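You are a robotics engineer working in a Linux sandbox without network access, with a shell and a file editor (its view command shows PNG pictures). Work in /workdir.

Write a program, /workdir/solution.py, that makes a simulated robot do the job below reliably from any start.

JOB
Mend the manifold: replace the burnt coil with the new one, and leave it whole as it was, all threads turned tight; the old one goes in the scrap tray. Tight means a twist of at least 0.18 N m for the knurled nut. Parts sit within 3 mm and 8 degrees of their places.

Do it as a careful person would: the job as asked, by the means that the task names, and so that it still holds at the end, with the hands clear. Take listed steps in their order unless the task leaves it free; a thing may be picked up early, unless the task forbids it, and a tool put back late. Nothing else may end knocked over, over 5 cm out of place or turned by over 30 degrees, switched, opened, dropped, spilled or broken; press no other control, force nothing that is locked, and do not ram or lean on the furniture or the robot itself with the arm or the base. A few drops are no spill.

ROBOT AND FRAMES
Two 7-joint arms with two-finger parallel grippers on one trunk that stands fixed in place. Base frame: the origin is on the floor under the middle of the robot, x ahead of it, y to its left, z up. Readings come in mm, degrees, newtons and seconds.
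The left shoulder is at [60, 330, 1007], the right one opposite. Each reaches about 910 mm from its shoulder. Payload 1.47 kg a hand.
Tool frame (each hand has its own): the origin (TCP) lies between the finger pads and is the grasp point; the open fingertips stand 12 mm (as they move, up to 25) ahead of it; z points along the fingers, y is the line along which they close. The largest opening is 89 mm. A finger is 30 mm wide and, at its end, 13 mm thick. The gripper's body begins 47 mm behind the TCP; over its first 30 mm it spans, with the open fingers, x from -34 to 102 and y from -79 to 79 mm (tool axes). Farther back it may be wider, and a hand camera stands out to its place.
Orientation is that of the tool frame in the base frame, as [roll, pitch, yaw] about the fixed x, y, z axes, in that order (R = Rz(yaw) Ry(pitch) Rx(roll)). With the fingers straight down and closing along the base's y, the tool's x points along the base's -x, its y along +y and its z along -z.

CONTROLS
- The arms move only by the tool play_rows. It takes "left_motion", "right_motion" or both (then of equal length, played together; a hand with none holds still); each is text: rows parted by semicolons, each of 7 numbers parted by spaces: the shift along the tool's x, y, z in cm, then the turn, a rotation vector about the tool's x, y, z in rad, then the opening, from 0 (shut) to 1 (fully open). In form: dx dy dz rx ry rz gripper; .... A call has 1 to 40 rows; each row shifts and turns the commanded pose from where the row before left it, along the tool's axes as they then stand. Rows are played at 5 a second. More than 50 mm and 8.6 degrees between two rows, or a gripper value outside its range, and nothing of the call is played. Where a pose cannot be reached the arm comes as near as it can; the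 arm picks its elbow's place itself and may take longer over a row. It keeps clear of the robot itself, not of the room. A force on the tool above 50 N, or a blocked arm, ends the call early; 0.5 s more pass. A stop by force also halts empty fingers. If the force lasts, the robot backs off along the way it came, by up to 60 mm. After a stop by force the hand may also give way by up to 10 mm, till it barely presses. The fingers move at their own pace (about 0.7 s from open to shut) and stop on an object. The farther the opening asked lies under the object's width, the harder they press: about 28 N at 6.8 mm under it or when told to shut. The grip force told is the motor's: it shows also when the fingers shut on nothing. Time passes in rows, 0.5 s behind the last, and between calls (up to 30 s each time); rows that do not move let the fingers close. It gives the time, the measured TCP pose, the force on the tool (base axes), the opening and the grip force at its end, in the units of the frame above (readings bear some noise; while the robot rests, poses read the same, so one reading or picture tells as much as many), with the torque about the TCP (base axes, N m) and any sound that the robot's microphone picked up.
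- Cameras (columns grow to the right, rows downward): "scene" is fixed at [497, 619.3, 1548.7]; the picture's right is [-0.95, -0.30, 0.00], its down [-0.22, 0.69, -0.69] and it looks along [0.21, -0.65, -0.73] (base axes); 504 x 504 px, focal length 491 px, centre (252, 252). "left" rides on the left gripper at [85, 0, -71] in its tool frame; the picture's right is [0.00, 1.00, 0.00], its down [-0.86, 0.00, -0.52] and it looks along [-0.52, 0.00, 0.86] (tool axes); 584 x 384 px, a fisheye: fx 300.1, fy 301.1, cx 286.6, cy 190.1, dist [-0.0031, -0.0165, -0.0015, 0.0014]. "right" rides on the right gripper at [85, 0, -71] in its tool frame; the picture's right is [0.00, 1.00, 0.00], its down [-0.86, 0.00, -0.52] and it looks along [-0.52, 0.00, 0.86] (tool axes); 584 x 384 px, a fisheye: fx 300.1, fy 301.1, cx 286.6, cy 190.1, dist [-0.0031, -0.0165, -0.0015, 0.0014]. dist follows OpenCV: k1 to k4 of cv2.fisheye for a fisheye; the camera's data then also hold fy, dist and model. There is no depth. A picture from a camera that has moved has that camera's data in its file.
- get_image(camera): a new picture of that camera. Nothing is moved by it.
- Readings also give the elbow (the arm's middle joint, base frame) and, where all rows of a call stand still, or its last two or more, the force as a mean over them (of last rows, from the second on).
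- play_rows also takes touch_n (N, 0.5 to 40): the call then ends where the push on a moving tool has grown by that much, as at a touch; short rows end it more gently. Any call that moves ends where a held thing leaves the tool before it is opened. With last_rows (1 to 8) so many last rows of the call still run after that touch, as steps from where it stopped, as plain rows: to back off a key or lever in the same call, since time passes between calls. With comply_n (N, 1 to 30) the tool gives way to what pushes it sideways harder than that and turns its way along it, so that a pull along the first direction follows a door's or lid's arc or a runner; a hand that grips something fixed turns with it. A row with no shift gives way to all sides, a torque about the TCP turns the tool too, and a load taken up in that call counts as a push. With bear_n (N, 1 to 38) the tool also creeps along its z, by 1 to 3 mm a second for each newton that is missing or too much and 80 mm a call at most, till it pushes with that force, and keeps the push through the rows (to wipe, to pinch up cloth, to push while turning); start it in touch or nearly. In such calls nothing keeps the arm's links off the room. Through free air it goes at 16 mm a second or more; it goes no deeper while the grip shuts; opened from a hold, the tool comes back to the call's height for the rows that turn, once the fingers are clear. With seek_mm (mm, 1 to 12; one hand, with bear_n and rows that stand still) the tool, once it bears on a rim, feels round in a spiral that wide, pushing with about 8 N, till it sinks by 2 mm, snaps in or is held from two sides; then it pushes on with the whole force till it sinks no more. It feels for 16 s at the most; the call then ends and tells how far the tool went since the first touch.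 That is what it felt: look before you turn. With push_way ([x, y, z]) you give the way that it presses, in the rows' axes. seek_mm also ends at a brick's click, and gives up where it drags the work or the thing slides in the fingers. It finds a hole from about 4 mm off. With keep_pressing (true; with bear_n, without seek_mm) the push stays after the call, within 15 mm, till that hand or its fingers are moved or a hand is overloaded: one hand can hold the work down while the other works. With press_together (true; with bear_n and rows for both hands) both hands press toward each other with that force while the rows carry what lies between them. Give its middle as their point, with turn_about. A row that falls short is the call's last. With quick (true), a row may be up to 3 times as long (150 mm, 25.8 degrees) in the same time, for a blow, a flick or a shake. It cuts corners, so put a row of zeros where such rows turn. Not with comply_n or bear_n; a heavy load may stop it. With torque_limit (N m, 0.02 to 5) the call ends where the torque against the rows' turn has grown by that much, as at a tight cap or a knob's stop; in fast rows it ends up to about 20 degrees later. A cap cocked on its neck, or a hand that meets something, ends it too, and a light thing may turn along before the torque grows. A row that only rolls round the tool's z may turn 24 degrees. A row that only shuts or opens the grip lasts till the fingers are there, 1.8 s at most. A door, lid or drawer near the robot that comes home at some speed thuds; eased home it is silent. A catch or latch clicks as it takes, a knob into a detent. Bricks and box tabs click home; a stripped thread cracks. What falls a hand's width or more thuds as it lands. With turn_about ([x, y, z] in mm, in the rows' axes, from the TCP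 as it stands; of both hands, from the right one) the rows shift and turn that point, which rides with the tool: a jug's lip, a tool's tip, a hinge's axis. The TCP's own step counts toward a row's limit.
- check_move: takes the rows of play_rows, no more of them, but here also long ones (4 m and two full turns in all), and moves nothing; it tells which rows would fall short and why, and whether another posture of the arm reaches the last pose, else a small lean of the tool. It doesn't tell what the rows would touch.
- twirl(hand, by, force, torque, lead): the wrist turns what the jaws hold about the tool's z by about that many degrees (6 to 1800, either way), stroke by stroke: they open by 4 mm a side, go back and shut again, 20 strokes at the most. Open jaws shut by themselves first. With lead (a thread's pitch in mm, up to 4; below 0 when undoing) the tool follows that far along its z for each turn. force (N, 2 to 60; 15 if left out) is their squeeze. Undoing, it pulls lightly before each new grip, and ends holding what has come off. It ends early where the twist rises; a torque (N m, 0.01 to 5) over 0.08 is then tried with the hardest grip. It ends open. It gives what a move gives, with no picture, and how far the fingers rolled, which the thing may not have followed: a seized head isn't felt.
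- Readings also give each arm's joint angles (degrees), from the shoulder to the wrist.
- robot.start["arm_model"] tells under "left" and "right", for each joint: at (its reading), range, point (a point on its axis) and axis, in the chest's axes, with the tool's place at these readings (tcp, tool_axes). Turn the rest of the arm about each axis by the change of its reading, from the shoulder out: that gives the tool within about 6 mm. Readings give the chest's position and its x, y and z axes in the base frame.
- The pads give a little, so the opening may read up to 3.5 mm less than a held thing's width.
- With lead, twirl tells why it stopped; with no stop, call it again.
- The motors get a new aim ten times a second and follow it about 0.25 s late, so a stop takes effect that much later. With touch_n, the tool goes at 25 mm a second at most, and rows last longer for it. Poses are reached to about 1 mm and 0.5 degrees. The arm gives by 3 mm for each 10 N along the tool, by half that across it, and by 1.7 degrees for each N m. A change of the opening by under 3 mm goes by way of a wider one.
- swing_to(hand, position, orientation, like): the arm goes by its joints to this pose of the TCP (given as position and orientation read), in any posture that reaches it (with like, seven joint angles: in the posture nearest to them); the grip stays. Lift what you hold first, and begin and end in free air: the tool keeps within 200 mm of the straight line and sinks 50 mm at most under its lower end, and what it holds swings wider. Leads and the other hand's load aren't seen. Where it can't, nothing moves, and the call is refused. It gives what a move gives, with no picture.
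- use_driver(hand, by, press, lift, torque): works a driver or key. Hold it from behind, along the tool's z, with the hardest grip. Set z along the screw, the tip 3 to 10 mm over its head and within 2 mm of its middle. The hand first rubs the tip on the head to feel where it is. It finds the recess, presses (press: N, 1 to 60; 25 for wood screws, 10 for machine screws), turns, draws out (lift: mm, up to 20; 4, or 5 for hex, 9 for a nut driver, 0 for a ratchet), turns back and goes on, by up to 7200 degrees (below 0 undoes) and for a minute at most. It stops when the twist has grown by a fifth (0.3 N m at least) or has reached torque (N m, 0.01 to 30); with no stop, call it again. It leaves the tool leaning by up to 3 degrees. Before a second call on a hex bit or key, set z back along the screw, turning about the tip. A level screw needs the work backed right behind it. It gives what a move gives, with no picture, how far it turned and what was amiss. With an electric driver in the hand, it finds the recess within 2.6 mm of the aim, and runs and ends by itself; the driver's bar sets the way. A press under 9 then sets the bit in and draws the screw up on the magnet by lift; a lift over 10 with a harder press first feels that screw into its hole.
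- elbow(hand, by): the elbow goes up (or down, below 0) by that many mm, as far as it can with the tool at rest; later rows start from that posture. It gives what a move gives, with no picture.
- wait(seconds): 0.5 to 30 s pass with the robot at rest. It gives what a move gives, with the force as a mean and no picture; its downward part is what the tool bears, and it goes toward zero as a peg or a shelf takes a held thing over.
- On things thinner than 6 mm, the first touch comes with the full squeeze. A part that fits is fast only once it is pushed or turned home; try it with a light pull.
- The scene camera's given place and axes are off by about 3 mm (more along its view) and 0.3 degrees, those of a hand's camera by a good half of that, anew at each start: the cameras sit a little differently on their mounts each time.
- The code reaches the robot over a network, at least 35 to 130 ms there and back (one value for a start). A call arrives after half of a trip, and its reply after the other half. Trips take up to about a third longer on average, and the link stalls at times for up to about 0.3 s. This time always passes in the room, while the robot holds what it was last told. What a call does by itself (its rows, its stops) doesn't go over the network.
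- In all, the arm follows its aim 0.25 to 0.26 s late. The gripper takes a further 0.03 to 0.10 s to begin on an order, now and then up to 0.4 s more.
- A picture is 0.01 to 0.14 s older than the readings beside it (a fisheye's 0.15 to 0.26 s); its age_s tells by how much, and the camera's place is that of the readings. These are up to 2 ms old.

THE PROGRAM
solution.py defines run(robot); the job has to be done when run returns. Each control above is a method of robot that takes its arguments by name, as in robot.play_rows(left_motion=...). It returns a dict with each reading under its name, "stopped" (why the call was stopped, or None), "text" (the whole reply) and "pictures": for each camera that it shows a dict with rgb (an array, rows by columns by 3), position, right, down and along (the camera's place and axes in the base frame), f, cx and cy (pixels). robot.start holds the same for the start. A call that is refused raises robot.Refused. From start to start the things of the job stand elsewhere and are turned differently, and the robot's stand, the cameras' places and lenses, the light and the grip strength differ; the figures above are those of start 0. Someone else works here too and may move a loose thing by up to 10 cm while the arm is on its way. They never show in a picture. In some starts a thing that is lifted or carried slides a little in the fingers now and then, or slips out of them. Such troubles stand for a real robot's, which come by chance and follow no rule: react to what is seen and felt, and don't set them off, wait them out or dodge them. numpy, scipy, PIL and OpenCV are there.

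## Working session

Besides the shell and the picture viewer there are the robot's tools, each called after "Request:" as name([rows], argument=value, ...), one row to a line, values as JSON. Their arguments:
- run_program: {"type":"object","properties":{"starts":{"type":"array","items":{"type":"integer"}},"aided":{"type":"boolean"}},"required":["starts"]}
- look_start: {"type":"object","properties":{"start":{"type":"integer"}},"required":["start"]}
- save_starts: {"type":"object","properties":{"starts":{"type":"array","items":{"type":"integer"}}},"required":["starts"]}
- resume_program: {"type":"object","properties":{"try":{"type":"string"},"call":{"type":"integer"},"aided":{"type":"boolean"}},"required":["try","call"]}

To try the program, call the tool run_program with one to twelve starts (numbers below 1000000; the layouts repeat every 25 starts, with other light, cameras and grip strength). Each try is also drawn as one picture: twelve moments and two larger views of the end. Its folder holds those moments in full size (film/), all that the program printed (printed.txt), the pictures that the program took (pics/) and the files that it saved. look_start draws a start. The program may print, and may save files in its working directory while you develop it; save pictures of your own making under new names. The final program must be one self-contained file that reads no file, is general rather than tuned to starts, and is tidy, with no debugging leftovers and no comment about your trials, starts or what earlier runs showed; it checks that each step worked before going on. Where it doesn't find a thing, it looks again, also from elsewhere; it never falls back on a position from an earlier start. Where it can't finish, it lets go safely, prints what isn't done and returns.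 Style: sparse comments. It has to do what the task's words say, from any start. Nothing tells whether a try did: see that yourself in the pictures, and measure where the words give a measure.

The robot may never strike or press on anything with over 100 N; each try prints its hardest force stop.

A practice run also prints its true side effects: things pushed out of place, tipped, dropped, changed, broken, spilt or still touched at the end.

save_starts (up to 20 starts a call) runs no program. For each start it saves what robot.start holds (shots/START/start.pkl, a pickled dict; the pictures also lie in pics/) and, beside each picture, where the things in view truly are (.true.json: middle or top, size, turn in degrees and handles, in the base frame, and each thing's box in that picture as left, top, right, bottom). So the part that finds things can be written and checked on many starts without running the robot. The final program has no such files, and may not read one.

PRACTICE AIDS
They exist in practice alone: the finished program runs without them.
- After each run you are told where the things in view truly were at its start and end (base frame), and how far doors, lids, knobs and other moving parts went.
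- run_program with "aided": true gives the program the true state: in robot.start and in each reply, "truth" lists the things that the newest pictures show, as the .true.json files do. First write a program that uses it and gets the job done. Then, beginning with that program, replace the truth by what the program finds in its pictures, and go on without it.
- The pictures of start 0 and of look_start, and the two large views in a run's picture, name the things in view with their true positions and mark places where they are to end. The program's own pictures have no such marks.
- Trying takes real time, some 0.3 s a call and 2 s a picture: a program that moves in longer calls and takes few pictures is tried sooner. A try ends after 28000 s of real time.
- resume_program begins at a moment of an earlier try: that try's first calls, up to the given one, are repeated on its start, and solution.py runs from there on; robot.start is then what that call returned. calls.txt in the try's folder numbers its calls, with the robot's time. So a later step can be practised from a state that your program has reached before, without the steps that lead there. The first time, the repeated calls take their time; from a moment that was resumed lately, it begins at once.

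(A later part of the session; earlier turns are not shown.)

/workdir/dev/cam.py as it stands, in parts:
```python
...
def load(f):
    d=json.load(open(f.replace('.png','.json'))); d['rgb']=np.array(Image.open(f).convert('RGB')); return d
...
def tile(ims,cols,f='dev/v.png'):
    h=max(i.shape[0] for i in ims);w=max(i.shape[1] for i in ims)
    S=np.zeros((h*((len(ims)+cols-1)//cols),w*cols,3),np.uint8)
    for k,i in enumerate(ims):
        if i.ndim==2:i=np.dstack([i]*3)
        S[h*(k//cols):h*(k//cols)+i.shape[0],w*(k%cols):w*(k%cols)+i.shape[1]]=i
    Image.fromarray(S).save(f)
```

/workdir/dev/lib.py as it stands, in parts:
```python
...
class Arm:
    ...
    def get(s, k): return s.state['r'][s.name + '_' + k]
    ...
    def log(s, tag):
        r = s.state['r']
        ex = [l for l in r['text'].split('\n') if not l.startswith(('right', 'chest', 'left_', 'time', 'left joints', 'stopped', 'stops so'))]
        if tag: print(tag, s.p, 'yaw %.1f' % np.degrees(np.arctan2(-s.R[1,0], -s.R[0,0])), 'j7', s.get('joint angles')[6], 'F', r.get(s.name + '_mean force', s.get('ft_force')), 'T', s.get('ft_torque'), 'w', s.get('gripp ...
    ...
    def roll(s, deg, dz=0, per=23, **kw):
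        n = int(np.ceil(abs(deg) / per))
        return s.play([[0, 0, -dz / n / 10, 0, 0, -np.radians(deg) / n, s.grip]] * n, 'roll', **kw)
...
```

View /workdir/dev/v.png

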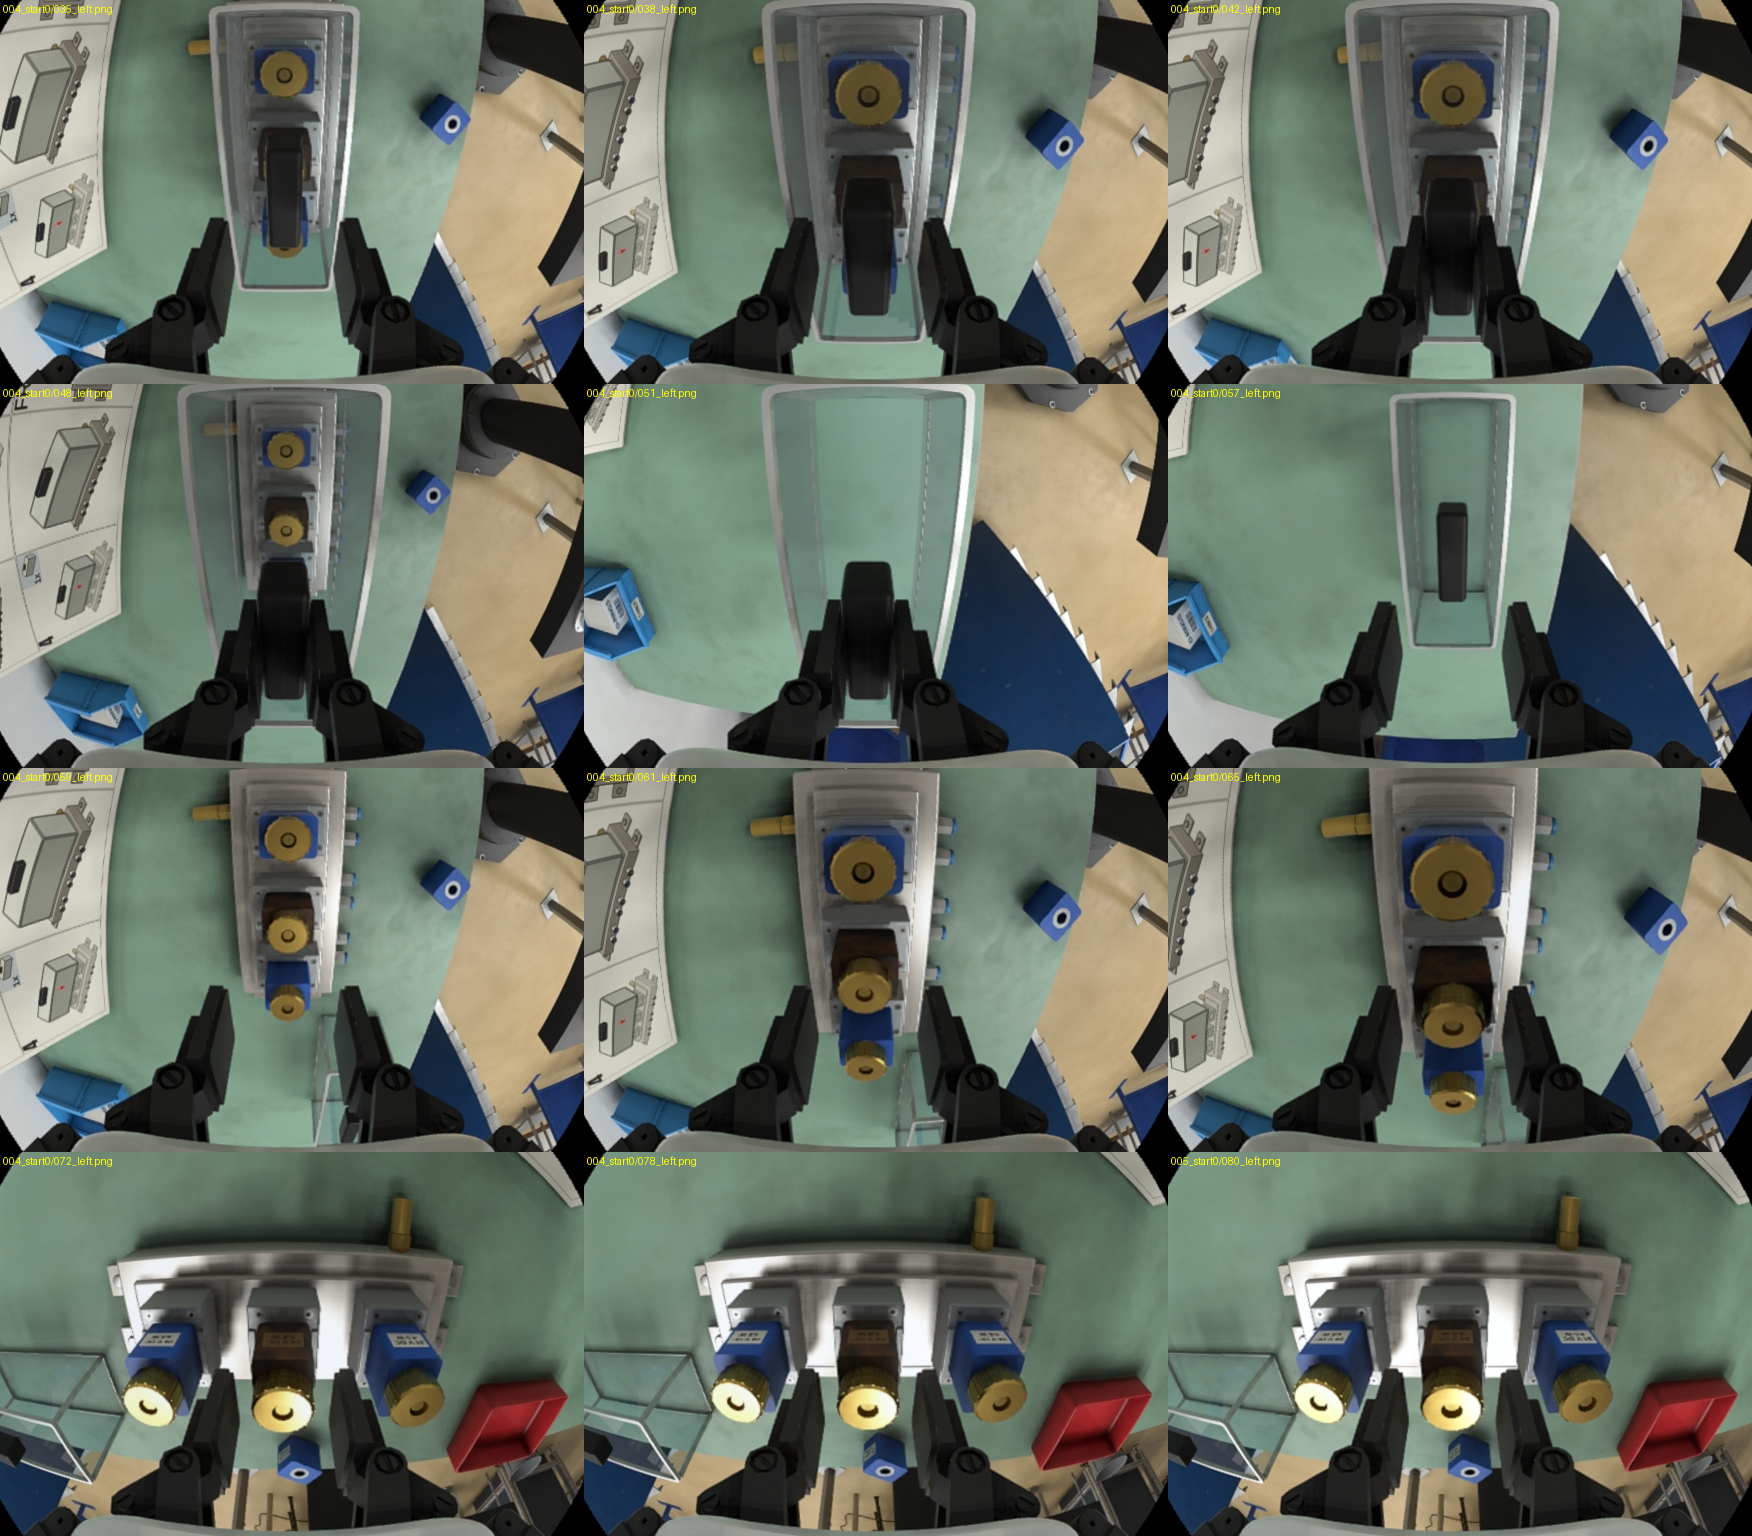

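```bash
mkdir -p /workdir/src; cd /workdir; cat > src/a_head.py <<'E'
"""Replaces the burnt coil of the valve manifold and closes the manifold up again.

Lengths are in mm and angles in degrees. A pose is a 4 x 4 matrix in the base frame;
a thing's own origin lies in the middle of its underside.
"""
import cv2
import numpy as np
from numpy.linalg import inv, norm
from scipy.optimize import least_squares
from scipy.spatial import ConvexHull
from scipy.spatial.transform import Rotation

UP = np.array([0.0, 0.0, 1.0])


# Geometry

def shift(x=0.0, y=0.0, z=0.0):
    pose = np.eye(4)
    pose[:3, 3] = x, y, z
    return pose


def turn(x=0.0, y=0.0, z=0.0):
    pose = np.eye(4)
    pose[:3, :3] = Rotation.from_rotvec([x, y, z], degrees=True).as_matrix()
    return pose


def nudge(six):
    return shift(*six[:3]) @ turn(*six[3:])


def raised(pose, by):
    return shift(z=by) @ pose


def downward(position, yaw, lean=0.0):
    """Tool pose with the fingers down; a lean tips them away from the camera's side."""
    return shift(*position) @ turn(z=yaw) @ turn(y=180 + lean)


def apply(pose, points):
    return np.asarray(points, float) @ pose[:3, :3].T + pose[:3, 3]


def heading(vector):
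    return np.degrees(np.arctan2(vector[1], vector[0]))


def tilt(pose):
    return np.degrees(np.arccos(np.clip(pose[2, 2], -1, 1)))


def wrap(angle, period=360):
    return (angle + period / 2) % period - period / 2


def gap(a, b):
    """Distance and angle between two poses."""
    angle = Rotation.from_matrix(a[:3, :3].T @ b[:3, :3]).magnitude()
    return norm(a[:3, 3] - b[:3, 3]), np.degrees(angle)


def unit(vectors):
    return vectors / np.maximum(norm(vectors, axis=-1, keepdims=True), 1e-9)


def rounded(length, width, radius, z, per_corner=4):
    """Corners of a level rectangle with round corners, anticlockwise."""
    corners = []
    for k, (sx, sy) in enumerate([(1, 1), (-1, 1), (-1, -1), (1, -1)]):
        for a in (k + (np.arange(per_corner) + 0.5) / per_corner) * np.pi / 2:
            r = radius / np.cos(np.pi / 4 / per_corner)
            corners.append([sx * (length / 2 - radius) + r * np.cos(a),
                            sy * (width / 2 - radius) + r * np.sin(a), z])
    return np.array(corners)


def circle(diameter, z):
    return rounded(diameter, diameter, diameter / 2, z, 6)


def along(starts, ends, spacing):
    """Points spread over line segments, with the segments' directions."""
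    counts = np.ceil(norm(ends - starts, axis=1) / spacing).astype(int)
    owner = np.repeat(np.arange(len(starts)), counts)
    part = (np.arange(len(owner)) - (np.cumsum(counts) - counts)[owner] + 0.5) / counts[owner]
    span = (ends - starts)[owner]
    return starts[owner] + span * part[:, None], unit(span)


def block(low, high, spacing):
    """Points that fill a box, its faces included."""
    axes = [np.linspace(a, b, int(np.ceil((b - a) / spacing)) + 1) for a, b in zip(low, high)]
    return np.stack(np.meshgrid(*axes), -1).reshape(-1, 3)
E
cat > src/b_vision.py <<'E'


# Pictures

def ramp(values, low, high):
    return np.clip((values - low) / (high - low), 0, 1).astype(np.float32)


def sample(image, pixels):
    flat = pixels.reshape(-1, pixels.shape[-2], 2).astype(np.float32)
    return cv2.remap(image, flat, None, cv2.INTER_LINEAR).reshape(pixels.shape[:-1])


class View:
    """A picture with its camera's model. `mount` is that camera's shared mounting error."""

    def __init__(self, picture, mount, opening=None):
        u, _, vt = np.linalg.svd(np.array([picture[k] for k in ('right', 'down', 'along')]).T)
        self.given = shift(*picture['position'])
        self.given[:3, :3] = u @ vt
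        self.mount = mount
        self.focal = np.array([picture['f'], picture.get('fy', picture['f'])])
        self.centre = np.array([picture['cx'], picture['cy']])
        self.lens = picture['dist'] if picture.get('model') == 'fisheye' else None
        self.read_colours(np.asarray(picture['rgb'], np.float32))
        if opening is not None:
            self.blank_gripper(opening)

    def read_colours(self, rgb):
        """Balances the picture on the green mat, then makes edge and colour class maps."""
        rgb = cv2.GaussianBlur(rgb, (0, 0), 0.7) + 4
        r, g, b = cv2.split(rgb)
        self.usable = (cv2.erode(g, np.ones((3, 3))) > 6.5).astype(np.float32)
        self.usable[[0, 1, -2, -1]] = self.usable[:, [0, 1, -2, -1]] = 0
        green = (g > 1.08 * r) & (g > 1.03 * b) & (g > 50)
        mat = np.median(rgb[green], axis=0) if green.sum() > 2000 else np.array([125, 150, 130])
        r, g, b = cv2.split((rgb / mat * [0.77, 1, 0.86]).astype(np.float32))
        value = np.maximum(np.maximum(r, g), b)
        warm, cold = np.log(r / g), np.log(b / g)
        self.edges = {
            'blue': (b - (r + g) / 2) / (value + 0.5),
            'brass': ((r + g) / 2 - b) / (value + 0.5),
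            'red': (r - g) / (value + 0.5),
            'dark': -0.5 * np.log(value + 0.4),
            'pale': (r + b) - 1.5 * g,
        }
        self.edges['brown'] = self.edges['red']
        self.classes = {
            'blue': ramp(cold, 0.1, 0.3) * ramp(warm, 0.1, 0) * ramp(warm + cold, -0.6, -0.4),
            'brass': ramp(cold, -0.3, -0.42) * ramp(warm, 0.4, 0.3) * ramp(warm, -0.15, -0.05),
            'red': ramp(warm, 0.35, 0.55) * ramp(cold, -0.35, -0.2),
            'dark': ramp(value, 0.45, 0.35) * ramp(np.abs(cold), 0.3, 0.2),
            'brown': ramp(warm, -0.02, 0.1) * ramp(cold, 0.05, -0.05) * ramp(value, 0.65, 0.5),
            'mat': ramp(np.hypot(warm + 0.26, cold + 0.15), 0.17, 0.11) * ramp(value, 0.3, 0.4),
        }

    def blank_gripper(self, opening):
        tool = self.given @ inv(HAND_CAMERA)
        for low, high in gripper_boxes(opening):
            if high[0] < 50:
                points = self.project(apply(tool, block(low, high, 12)))
                cv2.fillConvexPoly(self.usable, cv2.convexHull(points.astype(np.int32)), 0)
        self.usable[-22:] = 0

    @property
    def pose(self):
        return self.given @ nudge(self.mount)

    def project(self, points, pose=None):
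        local = apply(inv(self.pose if pose is None else pose), points)
        if self.lens is None:
            return local[..., :2] / np.maximum(local[..., 2:], 1) * self.focal + self.centre
        radius = np.maximum(norm(local[..., :2], axis=-1, keepdims=True), 1e-9)
        angle = np.minimum(np.arctan2(radius, local[..., 2:]), 1.5)
        bent = angle * np.polyval([*self.lens[::-1], 1], angle ** 2)
        return local[..., :2] / radius * bent * self.focal + self.centre

    def shows(self, colour, points):
        """How far the points have that colour, and whether they are in the picture."""
        pixels = self.project(points)
        usable = sample(self.usable, pixels)
        return sample(self.classes[colour], pixels) * usable, usable


class Solid:
    """The outline of a convex body."""

    def __init__(self, colour, *faces, spacing=2.5):
        self.colour, self.sign, self.spacing = colour, 1, spacing
        self.corners = np.vstack(faces)
        hull = ConvexHull(self.corners)
        self.planes = hull.equations
        self.links = np.array([(face, other, *np.delete(hull.simplices[face], k))
                               for face, others in enumerate(hull.neighbors)
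                               for k, other in enumerate(others) if face < other])

    def outline(self, eye):
        front = self.planes[:, :3] @ eye + self.planes[:, 3] > 0
        rim = self.links[front[self.links[:, 0]] != front[self.links[:, 1]]]
        points, tangents = along(self.corners[rim[:, 2]], self.corners[rim[:, 3]], self.spacing)
        return points, tangents, points - self.corners.mean(0)


class Ring:
    """A line on a top face; sign 1 has the colour inside it, -1 outside."""

    def __init__(self, colour, corners, sign):
        self.colour, self.sign = colour, sign
        self.points, self.tangents = along(corners, np.roll(corners, -1, 0), 2.5)

    def outline(self, eye):
        seen = slice(None) if unit(eye - self.points[0])[2] > 0.25 else slice(0)
        return self.points[seen], self.tangents[seen], np.cross(self.tangents[seen], UP)


class Frame:
    """Both sides of a thin bar that runs round a loop."""

    def __init__(self, colour, corners, radius):
        self.colour, self.sign, self.radius = colour, 1, radius
        self.points, self.tangents = along(corners, np.roll(corners, -1, 0), 5)

    def outline(self, eye):
        out = unit(np.cross(self.tangents, self.points - eye))
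        out = np.vstack([out, -out])
        return np.tile(self.points, (2, 1)) + self.radius * out, np.tile(self.tangents, (2, 1)), out


def match_edges(part, pose, view, search):
    """Pairs the part's outline with the picture's edges within `search` pixels across it."""
    points, tangents, outward = part.outline(apply(inv(pose), view.pose[:3, 3]))
    if not len(points):
        return None
    pixels, ahead, outer = view.project(apply(
        pose, [points, points + 0.1 * tangents, points + 0.1 * unit(outward)]))
    normals = unit((ahead - pixels) @ [[0, 1], [-1, 0]])
    normals *= np.sign(np.sum(normals * (outer - pixels), 1, keepdims=True))
    steps = np.arange(-search - 1.5, search + 1.6, 0.5)
    lines = pixels[:, None] + steps[:, None] * normals[:, None]
    profile = part.sign * sample(view.edges[part.colour], lines)
    usable = sample(view.usable, lines) > 0.9
    fall = (profile[:, :-4] - profile[:, 4:]) * (usable[:, :-4] & usable[:, 4:])
    steps, inner = steps[3:-3], fall[:, 1:-1]
    peaks = inner * (inner >= fall[:, :-2]) * (inner > fall[:, 2:])
    best = np.argmax(np.sqrt(np.clip(peaks, 0, 0.3)) * np.exp(-0.5 * (steps / search) ** 2), 1)
    before, top, after = (fall[np.arange(len(fall)), best + k] for k in range(3))
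    offset = steps[best] + 0.25 * (after - before) / np.maximum(2 * top - before - after, 1e-6)
    strength = ramp(peaks[np.arange(len(fall)), best], 0.03, 0.1)
    keep = usable[:, usable.shape[1] // 2]
    offset = np.where(strength > 0, offset, 0)
    target = np.sum(normals * pixels, 1) + offset
    return points[keep], normals[keep], target[keep], strength[keep], offset[keep]


def fit(parts, pose, views, spread, searches=(10, 6, 4, 3, 2), calibrate=False, pivot=None):
    """Fits a model to the pictures' edges; returns its pose and the share of edges found.

    `spread` tells how far each of the six coordinates about `pivot` may be off (0 is fixed).
    With `calibrate` the camera's mounting error is fitted too.
    """
    spread = np.array(spread, float)
    pivot = shift(*pose[:3, 3]) if pivot is None else pivot
    free, local = np.flatnonzero(spread), inv(pivot) @ pose
    mount = views[0].mount
    values = np.r_[np.zeros(len(free)), mount / MOUNT_SPREAD if calibrate else []]

    def posed(values):
        six = np.zeros(6)
        six[free] = values[:len(free)] * spread[free]
        return pivot @ nudge(six) @ local

    def matches(search):
        found = []
        for view in views:
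            pairs = [match_edges(part, posed(values), view, search) for part in parts]
            found.append((view, *map(np.concatenate, zip(*filter(None, pairs)))))
        return found

    def errors(values, found, scale):
        if calibrate:
            mount[:] = values[len(free):] * MOUNT_SPREAD
        pose, terms = posed(values), [values]
        for view, points, normals, target, strength, _ in found:
            miss = (np.sum(normals * view.project(apply(pose, points)), 1) - target) / scale
            terms.append(strength * miss / np.sqrt(1 + miss ** 2))
        return np.concatenate(terms)

    for search in searches:
        arguments = matches(search), search / 3
        values = least_squares(errors, values, args=arguments, method='lm', ftol=1e-3).x
        errors(values, *arguments)
    hits = np.concatenate([strength * (np.abs(offset) < 1.3) for *_, strength, offset in matches(2)])
    return posed(values), hits.sum() / max(len(hits), 20)
E
cat > src/c_models.py <<'E'


# The things of the job and the hand

STEM_PITCH = 58
SEAT = 56           # a coil's underside above the table
COIL_HEIGHT = 32
NUT_HEIGHT = 13
STEM_TIP = 100
THREAD_PITCH = 1.25
HOOD_SEAT = 24

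HAND_CAMERA = shift(85, 0, -71) @ turn(y=-31) @ turn(z=90)
MOUNT_SPREAD = np.array([2, 2, 2, 0.2, 0.2, 0.2])


def fingertip(opening):
    """How far the fingertips stand ahead of the TCP."""
    return np.interp(opening, [0, 26, 45, 58, 70, 89], [25, 25, 24, 22, 19, 12.5])


def gripper_boxes(opening):
    """Pads, links and body as (low, high) corners in the tool frame."""
    half, tip = opening / 2, fingertip(opening)
    boxes = [((-34, -79, -77), (110, 79, -47)), ((-55, -79, -150), (115, 79, -77))]
    for x, inner, outer, back, front in [(11, half, half + 8, tip - 40, tip),
                                         (15, half + 6, half + 14, tip - 40, tip - 15),
                                         (18, half + 6, half + 32, -47, tip - 40)]:
        boxes += [((-x, inner, back), (x, outer, front)), ((-x, -outer, back), (x, -inner, front))]
    return boxes


def coil_body(colour, at=(0, 0, 0)):
    return Solid(colour, rounded(26, 34, 3, 0) + at, rounded(26, 34, 3, COIL_HEIGHT) + at)


def coil_model(colour):
    return [coil_body(colour), Ring('pale', circle(17, COIL_HEIGHT), 1),
            Ring('dark', circle(9.6, COIL_HEIGHT), 1)]


def nut_model(at=(0, 0, 0)):
    return [Solid('brass', circle(25.5, 0) + at, circle(25.5, NUT_HEIGHT) + at, spacing=2),
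            Ring('dark', circle(9, NUT_HEIGHT) + at, 1)]


def hood_model(at=(0, 0, 0)):
    return [Frame('pale', rounded(188, 68, 4, 87.5) + at, 1.7),
            Solid('dark', rounded(58, 18, 3, 89) + at, rounded(58, 18, 3, 111) + at)]


def tray_model():
    return [Solid('red', rounded(130, 100, 8, 0), rounded(130, 100, 8, 35), spacing=5)]
E
cat > dev/vis.py <<'E'
import json,glob,numpy as np,cv2
from PIL import Image
for _f in ['a_head','b_vision','c_models']: exec(open(f'/workdir/src/{_f}.py').read())
from cam import load,tile
np.set_printoptions(precision=2,suppress=True,linewidth=200)
def view(f,mount=None,opening=None):
    p=load(f); v=View(p,np.zeros(6) if mount is None else mount,opening); v.rgb=p['rgb']; return v
def draw(v,parts,pose,zoom=3,pad=20,crop=True):
    im=v.rgb.copy(); im[v.usable<.5]=im[v.usable<.5]//2+np.array([40,0,40],np.uint8)
    im=cv2.resize(im,None,fx=zoom,fy=zoom,interpolation=cv2.INTER_CUBIC); al=[]
    for part in parts:
        m=match_edges(part,pose,v,2)
        if not m or not len(m[0]): continue
        uv=v.project(apply(pose,m[0])); al.append(uv)
        for u,s,o in zip(uv,m[3],m[4]):
            cv2.circle(im,tuple(((u+.5)*zoom-.5).round().astype(int)),1,(0,255,0) if s>.5 and abs(o)<1.3 else (255,0,0),-1)
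    if crop and al:
        al=np.vstack(al); a=np.maximum((al.min(0)-pad)*zoom,0).astype(int); b=((al.max(0)+pad)*zoom).astype(int)
        im=im[a[1]:b[1],a[0]:b[0]]
    return im
def show(p): return '%7.1f %7.1f %6.1f yaw %6.1f tilt %4.1f'%(*p[:3,3],heading(p[:3,0]),tilt(p))
E
cat > dev/t1.py <<'E'
from vis import *
import time
mount=np.zeros(6)
def manifold(hood):
    ps=[]
    for k in (-1,0,1):
        ps+=nut_model((58*k,0,88))
        if k: ps.append(coil_body('blue',(58*k,0,56)))
    return ps+(hood_model((0,0,24)) if hood else [])
vs=[view(f'runs/004_start0/pics/{n}_left.png',mount,40) for n in ['059','061','065','072','078']]
t=time.time()
P,s=fit(manifold(0),shift(725,150,740)@turn(z=-90),vs,[20,20,20,0,0,5],calibrate=True)
print(show(P),s,mount,time.time()-t)
ims=[draw(v,manifold(0),P,2) for v in vs[1:4]]
v=view('runs/004_start0/pics/051_left.png',mount,18)
tool=v.given@inv(HAND_CAMERA); print(tool)
H,s=fit(hood_model(),tool@turn(y=180)@shift(0,0,-117),[v],[10,2,10,2,5,2],pivot=tool);print(show(inv(tool@turn(y=180))@H),s)
ims.append(draw(v,hood_model(),H,2))
tile(ims,2)
E
dev/py dev/t1.py
```

```text
  724.4   149.8  739.2 yaw  -90.1 tilt  0.0 0.6336387 [ 1.07 -0.45 -0.07 -0.39  0.13  0.13] 0.7524511814117432
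[[ -0.    -1.     0.   650.16]
 [ -1.     0.     0.   399.5 ]
 [ -0.    -0.    -1.   972.64]
 [  0.     0.     0.     1.  ]]
   -1.1    -0.1 -118.4 yaw   -0.1 tilt  0.3 0.7449274
```

View /workdir/dev/v.png

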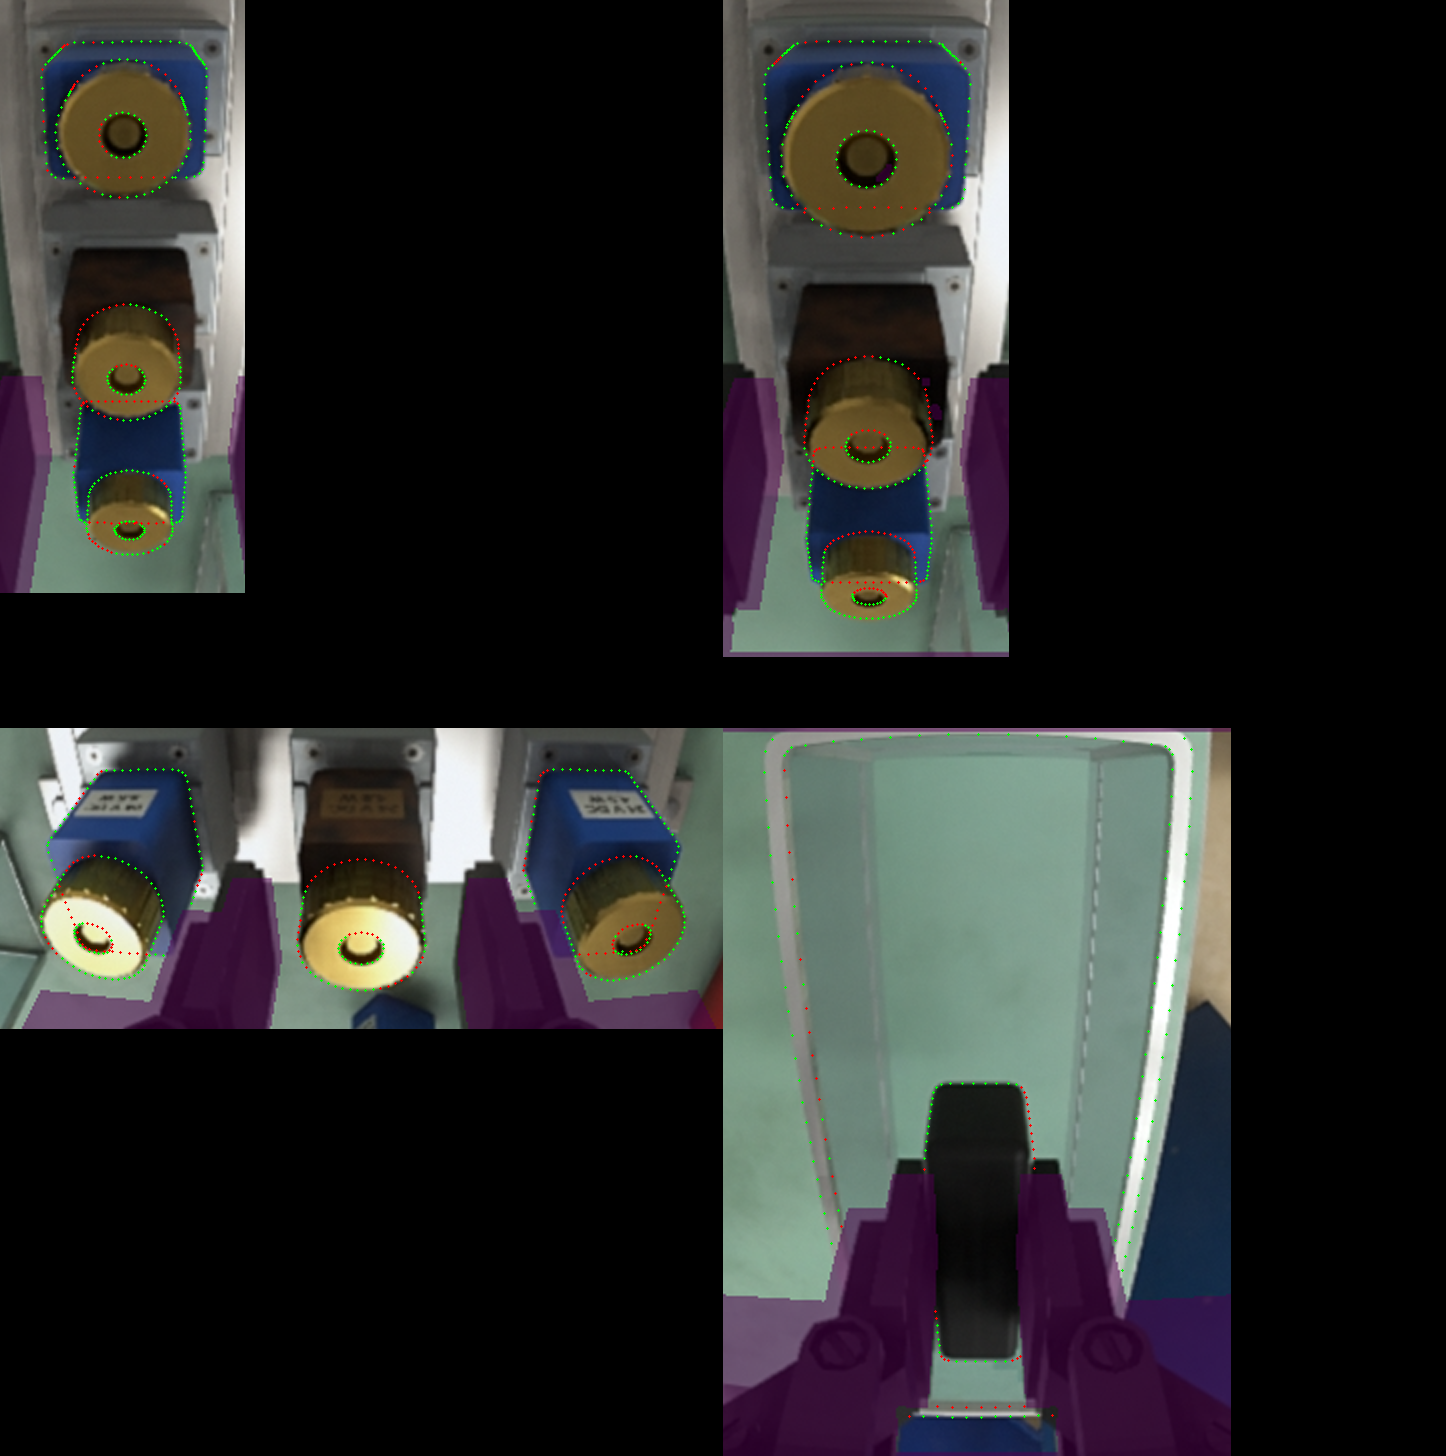

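```bash
cd /workdir; python3 - <<'E'
import re
s=open('src/b_vision.py').read()
s=s.replace("""        self.usable = (cv2.erode(g, np.ones((3, 3))) > 6.5).astype(np.float32)
""","""        rows, columns = np.indices(g.shape)
        corner = np.hypot(columns - self.centre[0], rows - self.centre[1]) > g.shape[1] / 2
        self.usable = 1 - (corner & (cv2.erode(g, np.ones((7, 7))) < 10)).astype(np.float32)
""")
s+='''

class Ground:
    """A grid over the space that the arms reach, for maps seen from above."""
    CELL = 4.0
    XS, YS = np.arange(300, 1100, CELL), np.arange(-800, 800, CELL)
    POINTS = np.stack(np.meshgrid(XS, YS, [0.0]), -1)[:, :, 0]

    @classmethod
    def colour(cls, view, colour, height):
        return view.shows(colour, cls.POINTS + height * UP)

    @classmethod
    def blur(cls, image, radius):
        return cv2.GaussianBlur(image, (0, 0), radius / cls.CELL)

    @classmethod
    def cells(cls, points):
        return (points[..., :2] - cls.POINTS[0, 0, :2]) / cls.CELL

    @classmethod
    def distance(cls, mask):
        """How far each cell is from the nearest one of the mask."""
        return cls.CELL * cv2.distanceTransform((~mask).astype(np.uint8), cv2.DIST_L2, 5)

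    @classmethod
    def spots(cls, views, colour, height, radius):
        """How much each cell looks like a lone patch of that colour and size."""
        total, seen = 0, 0.3
        for view in views:
            image, usable = cls.colour(view, colour, height)
            total = total + np.maximum(cls.blur(image, 0.5 * radius) - cls.blur(image, 2 * radius), 0)
            seen = seen + usable
        return total / seen

    @classmethod
    def peak(cls, score):
        where = np.unravel_index(np.argmax(score), score.shape)
        return cls.POINTS[where], score[where]


def spot_manifold(views):
    """Searches for a black handle over a row of brass nuts and blue coils."""
    found = []
    for table in range(680, 801, 15):
        handle = Ground.spots(views, 'dark', table + HOOD_SEAT + 100, 14)
        nuts = Ground.spots(views, 'brass', table + SEAT + COIL_HEIGHT + 9, 12)
        coils = Ground.spots(views, 'blue', table + SEAT + COIL_HEIGHT / 2, 18)
        stems = np.sqrt(nuts * coils) + 0.3 * (nuts + coils)
        for yaw in range(0, 180, 6):
            step = turn(z=yaw)[:3, 0]
            row = [sample(stems, Ground.cells(Ground.POINTS + k * STEM_PITCH * step))
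                   for k in (-1, 0, 1)]
            bar = sum(sample(handle, Ground.cells(Ground.POINTS + d * step)) for d in (-20, 0, 20))
            point, score = Ground.peak(np.cbrt(bar / 3 * (row[0] * row[2] + row[1] * (row[0] + row[2]))))
            found.append((score, shift(*point[:2], table) @ turn(z=yaw)))
    return max(found, key=lambda item: item[0])
'''
open('src/b_vision.py','w').write(s)
s=open('src/c_models.py').read()
s=s.replace("[(11, half, half + 8, tip - 40, tip),","[(15, half, half + 8, tip - 40, tip),").replace("(15, half + 6, half + 14, tip - 40, tip - 15)","(15, half + 6, half + 14, tip - 40, tip - 13)").replace("(18, half + 6, half + 32, -47, tip - 40)","(16, half + 6, half + 30, -47, tip - 44)")
s+='''

def manifold_model(hood=False, empty=()):
    """The nuts and the sound coils, without those on the stems in `empty`."""
    parts = hood_model((0, 0, HOOD_SEAT)) if hood else []
    for stem in {-1, 0, 1} - set(empty):
        parts += nut_model((stem * STEM_PITCH, 0, SEAT + COIL_HEIGHT))
        parts.append(coil_body('blue', (stem * STEM_PITCH, 0, SEAT)))
    return parts
'''
open('src/c_models.py','w').write(s)
E
cat > dev/t2.py <<'E'
from vis import *
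import time
for s in range(25):
    T={}
    for c in ['scene','left','right']:
        for t in json.load(open(f'shots/{s}/pics/000_{c}.true.json'))['things']:
            if 'centre' in t: T[t['name']]=t
    vs=[view(f'shots/{s}/pics/000_{c}.png',None,o) for c,o in [('scene',None),('left',88),('right',88)]]
    t=time.time(); sc,P=spot_manifold(vs)
    M=np.array(T['clear hood']['centre'])-[0,0,79]
    print(s,'%.3f'%sc,P[:3,3]-M,heading(P[:3,0]).round(),'%.1fs'%(time.time()-t))
E
dev/py dev/t2.py
```

```text
0 0.606 [-5. -2.  0.] 90.0 11.1s
1 0.544 [-3. -2.  0.] 90.0 10.3s
2 0.619 [7. 2. 0.] 96.0 8.9s
3 0.525 [-3.  2.  0.] 90.0 8.6s
4 0.578 [  5. -14. -15.] 90.0 7.3s
5 0.567 [-7.  2.  0.] 90.0 7.1s
6 0.655 [-7. -2.  0.] 90.0 7.5s
7 0.533 [-3.  4.  0.] 90.0 8.9s
8 0.562 [1. 2. 0.] 90.0 7.9s
9 0.541 [ 1. -4.  0.] 90.0 7.4s
10 0.638 [-3.  0.  0.] 90.0 7.9s
11 0.580 [1. 2. 0.] 96.0 9.5s
12 0.621 [ 1. -2.  0.] 90.0 9.7s
13 0.644 [  9.  -2. -15.] 90.0 10.7s
14 0.651 [-3. -2.  0.] 90.0 8.9s
15 0.602 [ 19.  -8. -15.] 90.0 9.7s
16 0.608 [ 15.  -6. -15.] 90.0 9.4s
17 0.652 [-7. -2.  0.] 90.0 9.8s
18 0.611 [ 1. -2.  0.] 90.0 8.3s
19 0.530 [  9.  -2. -15.] 90.0 6.8s
20 0.650 [  9.  -6. -15.] 90.0 9.4s
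21 0.632 [-3.  2.  0.] 90.0 10.2s
22 0.650 [-1.  0.  0.] 90.0 8.4s
23 0.656 [-7. -4.  0.] 90.0 7.5s
24 0.645 [-3. -2.  0.] 90.0 9.1s
```

```bash
cd /workdir; python3 - <<'E'
s=open('src/b_vision.py').read()
i=s.index('def spot_manifold')
s=s[:i]+'''def spot_manifold(views, tables):
    """Searches for a black handle over a row of brass nuts and blue coils."""
    found = []
    yaws = np.arange(-180, 0, 3)
    steps = np.array([turn(z=yaw)[:3, 0] for yaw in yaws])
    for table in tables:
        handle = Ground.spots(views, 'dark', table + HOOD_SEAT + 100, 14)
        nuts = Ground.spots(views, 'brass', table + SEAT + COIL_HEIGHT + 9, 12)
        coils = Ground.spots(views, 'blue', table + SEAT + COIL_HEIGHT / 2, 18)
        stems = np.sqrt(nuts * coils) + 0.3 * (nuts + coils)
        points = Ground.POINTS.reshape(-1, 1, 3)[np.argsort(handle, axis=None)[-3000:]]
        a, b, c = (sample(stems, Ground.cells(points + k * STEM_PITCH * steps)) for k in (-1, 0, 1))
        bar = sum(sample(handle, Ground.cells(points + d * steps)) for d in (-20, 0, 20)) / 3
        score = np.cbrt(bar * (a * b + b * c + a * c))
        i, k = np.unravel_index(np.argmax(score), score.shape)
        found.append((shift(*points[i, 0, :2], table) @ turn(z=yaws[k]), score[i, k]))
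    return max(found, key=lambda item: item[1])
'''
open('src/b_vision.py','w').write(s)
E
cat > dev/t3.py <<'E'
from vis import *
import time
ims=[]
for d in sorted(glob.glob('runs/014_*')):
    T=json.load(open(d+'/truth.json')); M=np.array(T['clear hood']['centre'])-[0,0,79]
    L=sorted(glob.glob(d+'/pics/*left.png'))[1:7]
    mount=np.zeros(6); vs=[view(f,mount,88) for f in L]
    t=time.time(); P0,sc=spot_manifold(vs[:3],range(720,761,10)); t=time.time()-t
    P1,s1=fit(manifold_model(1),P0,vs[:3],[20,20,20,0,0,5],calibrate=True); m1=mount.copy()
    mount[:]=0
    P2,s2=fit(manifold_model(1),P0,vs[3:],[20,20,20,0,0,5],calibrate=True); m2=mount.copy()
    P3,s3=fit(manifold_model(1),P0,vs,[20,20,20,0,0,5],calibrate=True)
    print(d[9:],'%.2f %.1fs'%(sc,t),P0[:3,3]-M)
    for P,s,m in [(P1,s1,m1),(P2,s2,m2),(P3,s3,mount)]: print('    ',P[:3,3]-M,'%.2f %.2f'%(heading(P[:3,0])+90,s),m)
    if len(ims)<6: ims+=[draw(vs[k],manifold_model(1),P3,2) for k in (3,4)]
tile(ims,3)
E
dev/py dev/t3.py
```

```text
start1 0.52 1.7s [  1.   2. -10.]
     [0.09 0.36 0.91] -0.01 0.55 [ 0.82  1.34  0.46 -0.09 -0.08  0.02]
     [-0.02  0.41  0.39] 0.03 0.53 [0.13 1.52 1.12 0.1  0.11 0.08]
     [-0.01  0.41  0.7 ] 0.06 0.54 [ 0.32  1.17  0.87 -0.08  0.05  0.  ]
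start13 0.55 1.2s [-3.  2.  0.]
     [-0.13  0.17  0.81] -0.05 0.58 [ 0.12  0.99 -0.09 -0.13  0.07  0.03]
     [0.1  0.26 0.26] -0.09 0.53 [-0.22  0.11  0.2  -0.23  0.14  0.09]
     [0.02 0.25 1.04] 0.04 0.55 [-0.43  0.42 -0.51 -0.29  0.21  0.  ]
start14 0.56 1.1s [-3.  2.  0.]
     [-0.54 -0.2   0.99] -0.03 0.55 [ 1.04 -1.56 -0.86  0.    0.02 -0.02]
     [-0.24 -0.23  1.01] -0.08 0.52 [ 0.67 -1.75 -0.83  0.02  0.15  0.07]
     [-0.36 -0.22  1.45] -0.07 0.53 [ 1.01 -1.5  -1.31 -0.01  0.03  0.02]
start16 0.57 1.4s [ -1.  -2. -10.]
     [-0.47  0.14  1.93] -0.10 0.59 [ 0.42 -0.07 -0.22 -0.2  -0.07 -0.05]
     [-0.32  0.25  2.04] -0.17 0.53 [-0.27 -0.44 -0.15 -0.21  0.11  0.07]
     [-0.38  0.23  2.57] 0.02 0.56 [-0.21 -0.29 -0.78 -0.31  0.1  -0.14]
start17 0.56 1.4s [ -3.   2. -10.]
     [ 0.1   0.18 -3.58] 0.02 0.59 [ 0.64  0.72  0.6  -0.07 -0.03 -0.04]
     [ 0.24  0.18 -3.44] -0.01 0.56 [ 0.28  0.49  0.64 -0.12  0.1   0.07]
     [ 0.17  0.19 -3.59] 0.01 0.57 [ 0.86  0.59  0.61 -0.09 -0.08 -0.05]
start19 0.56 1.1s [ -3.   2. -10.]
     [-0.16  0.34 -0.71] 0.07 0.59 [ 0.32  0.71 -0.24  0.03  0.09  0.06]
     [-0.02  0.4  -1.63] 0.09 0.54 [0.19 0.34 0.39 0.07 0.15 0.08]
     [-0.06  0.41 -0.47] 0.15 0.57 [ 0.37  0.9  -0.59  0.05  0.1  -0.02]
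start21 0.57 1.1s [-3. -2.  0.]
     [ 0.16 -0.15 -1.52] 0.01 0.57 [-0.21 -0.86 -0.44 -0.03 -0.03 -0.01]
     [ 0.28 -0.22 -1.32] 0.02 0.53 [-0.39 -0.88 -0.53 -0.07  0.03  0.03]
     [ 0.23 -0.21 -1.6 ] -0.07 0.55 [-0.1  -0.79 -0.36  0.   -0.07  0.06]
start24 0.56 1.0s [ -3.  -2. -10.]
     [-0.52  0.14 -1.7 ] -0.13 0.55 [ 0.21 -0.23 -0.14  0.13 -0.06 -0.05]
     [-0.46  0.18 -1.45] -0.17 0.51 [ 0.34 -0.54 -0.29  0.08  0.   -0.01]
     [-0.5   0.24 -0.89] -0.02 0.53 [ 0.79 -0.39 -0.78  0.01 -0.15 -0.24]
start3 0.59 1.1s [-3.  2.  0.]
     [ 0.22  0.48 -1.52] -0.16 0.60 [ 0.27 -1.16 -0.8  -0.02 -0.1  -0.06]
     [ 0.1   0.35 -1.88] -0.19 0.56 [-0.03 -1.74 -1.02 -0.15  0.04  0.03]
     [ 0.14  0.37 -1.06] -0.32 0.58 [ 0.87 -1.49 -1.48 -0.18 -0.25  0.03]
start4 0.56 1.4s [  1.   2. -10.]
     [ 0.32 -0.14  0.17] -0.04 0.57 [0.4  1.88 1.38 0.01 0.18 0.12]
     [ 0.66 -0.07  0.93] -0.09 0.54 [ 0.06  1.52  0.82 -0.09  0.26  0.15]
     [ 0.45 -0.14  0.4 ] -0.06 0.55 [ 0.57  1.58  1.1  -0.07  0.14  0.12]
start7 0.56 1.3s [ -3.   0. -10.]
     [-0.23  0.81  0.31] 0.12 0.54 [-0.29  1.02  0.7  -0.   -0.13 -0.05]
     [-0.15  0.4   0.5 ] 0.15 0.51 [-0.64  0.52  0.67 -0.06  0.02 -0.  ]
     [-0.2   0.48  1.06] -0.32 0.53 [ 0.4   0.64  0.09 -0.16 -0.35  0.33]
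start9 0.58 1.3s [-3.  0.  0.]
     [0.01 0.09 3.23] 0.19 0.59 [ 0.5   0.91  0.44  0.2   0.   -0.04]
     [ 0.08 -0.15  3.12] 0.09 0.56 [-0.05  0.49  0.61  0.13  0.2   0.13]
     [ 0.05 -0.09  3.46] -0.06 0.57 [ 0.79  0.74  0.23  0.14 -0.09  0.16]
```

```bash
cd /workdir; cat > dev/t4.py <<'E'
from vis import *
import time
ims=[]
for d in sorted(glob.glob('runs/014_*')):
    T=json.load(open(d+'/truth.json')); M=np.array(T['clear hood']['centre'])-[0,0,79]
    fs=sorted(glob.glob(d+'/pics/*.png')); L=[f for f in fs if 'left' in f]
    vs=[view(f,None,None if 'scene' in f else 88) for f in fs if f not in L[4:]]
    mat=np.max([Ground.colour(v,'mat',740)[0] for v in vs],0)
    im=np.dstack([mat*80,mat*160,mat*80])
    out=d[9:]
    near=Ground.distance(mat>.5)<60
    man=(np.abs(Ground.POINTS[...,0]-M[0])<45)&(np.abs(Ground.POINTS[...,1]-M[1])<110)
    for name,col,h,r,ch in [('new coil','blue',20,18,2),('scrap tray','red',20,55,0)]:
        sc=Ground.spots(vs,col,740+h,r); im[...,ch]+=sc*500
        p,s=Ground.peak(sc*near*~man)
        sc2=sc*near*~man*(norm(Ground.POINTS-p,axis=-1)>3*r)
        out+=' %s %.2f (2nd %.2f) %s'%(name,s,sc2.max(),p[:2]-T[name]['centre'][:2] if name in T else p[:2])
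    print(out)
    ims.append(np.clip(im,0,255).astype(np.uint8).transpose(1,0,2)[::-1,::-1])
tile(ims,4)
E
dev/py dev/t4.py
```

```text
start1 new coil 0.58 (2nd 0.43) [ 0. -6.] scrap tray 0.72 (2nd 0.00) [2. 2.]
start13 new coil 0.57 (2nd 0.55) [250. 271.] scrap tray 0.71 (2nd 0.00) [684. -92.]
start14 new coil 0.57 (2nd 0.40) [ 1. -1.] scrap tray 0.71 (2nd 0.00) [688. -44.]
start16 new coil 0.44 (2nd 0.41) [-7.  7.] scrap tray 0.71 (2nd 0.00) [ 4. -2.]
start17 new coil 0.52 (2nd 0.39) [ 0. -2.] scrap tray 0.68 (2nd 0.00) [788. -84.]
start19 new coil 0.62 (2nd 0.46) [ 0. -4.] scrap tray 0.72 (2nd 0.00) [ 6. -1.]
start21 new coil 1.01 (2nd 0.61) [285. 228.] scrap tray 0.74 (2nd 0.00) [-15.  -2.]
start24 new coil 0.64 (2nd 0.58) [489. 512.] scrap tray 0.70 (2nd 0.00) [  0. -14.]
start3 new coil 0.47 (2nd 0.41) [ 0. -6.] scrap tray 0.76 (2nd 0.00) [ 9. -5.]
start4 new coil 0.80 (2nd 0.58) [423. 522.] scrap tray 0.61 (2nd 0.01) [ 3. -1.]
start7 new coil 0.65 (2nd 0.54) [1. 2.] scrap tray 0.76 (2nd 0.00) [ 692. -164.]
start9 new coil 0.51 (2nd 0.22) [ 3. -1.] scrap tray 0.61 (2nd 0.00) [ 3. -5.]
```

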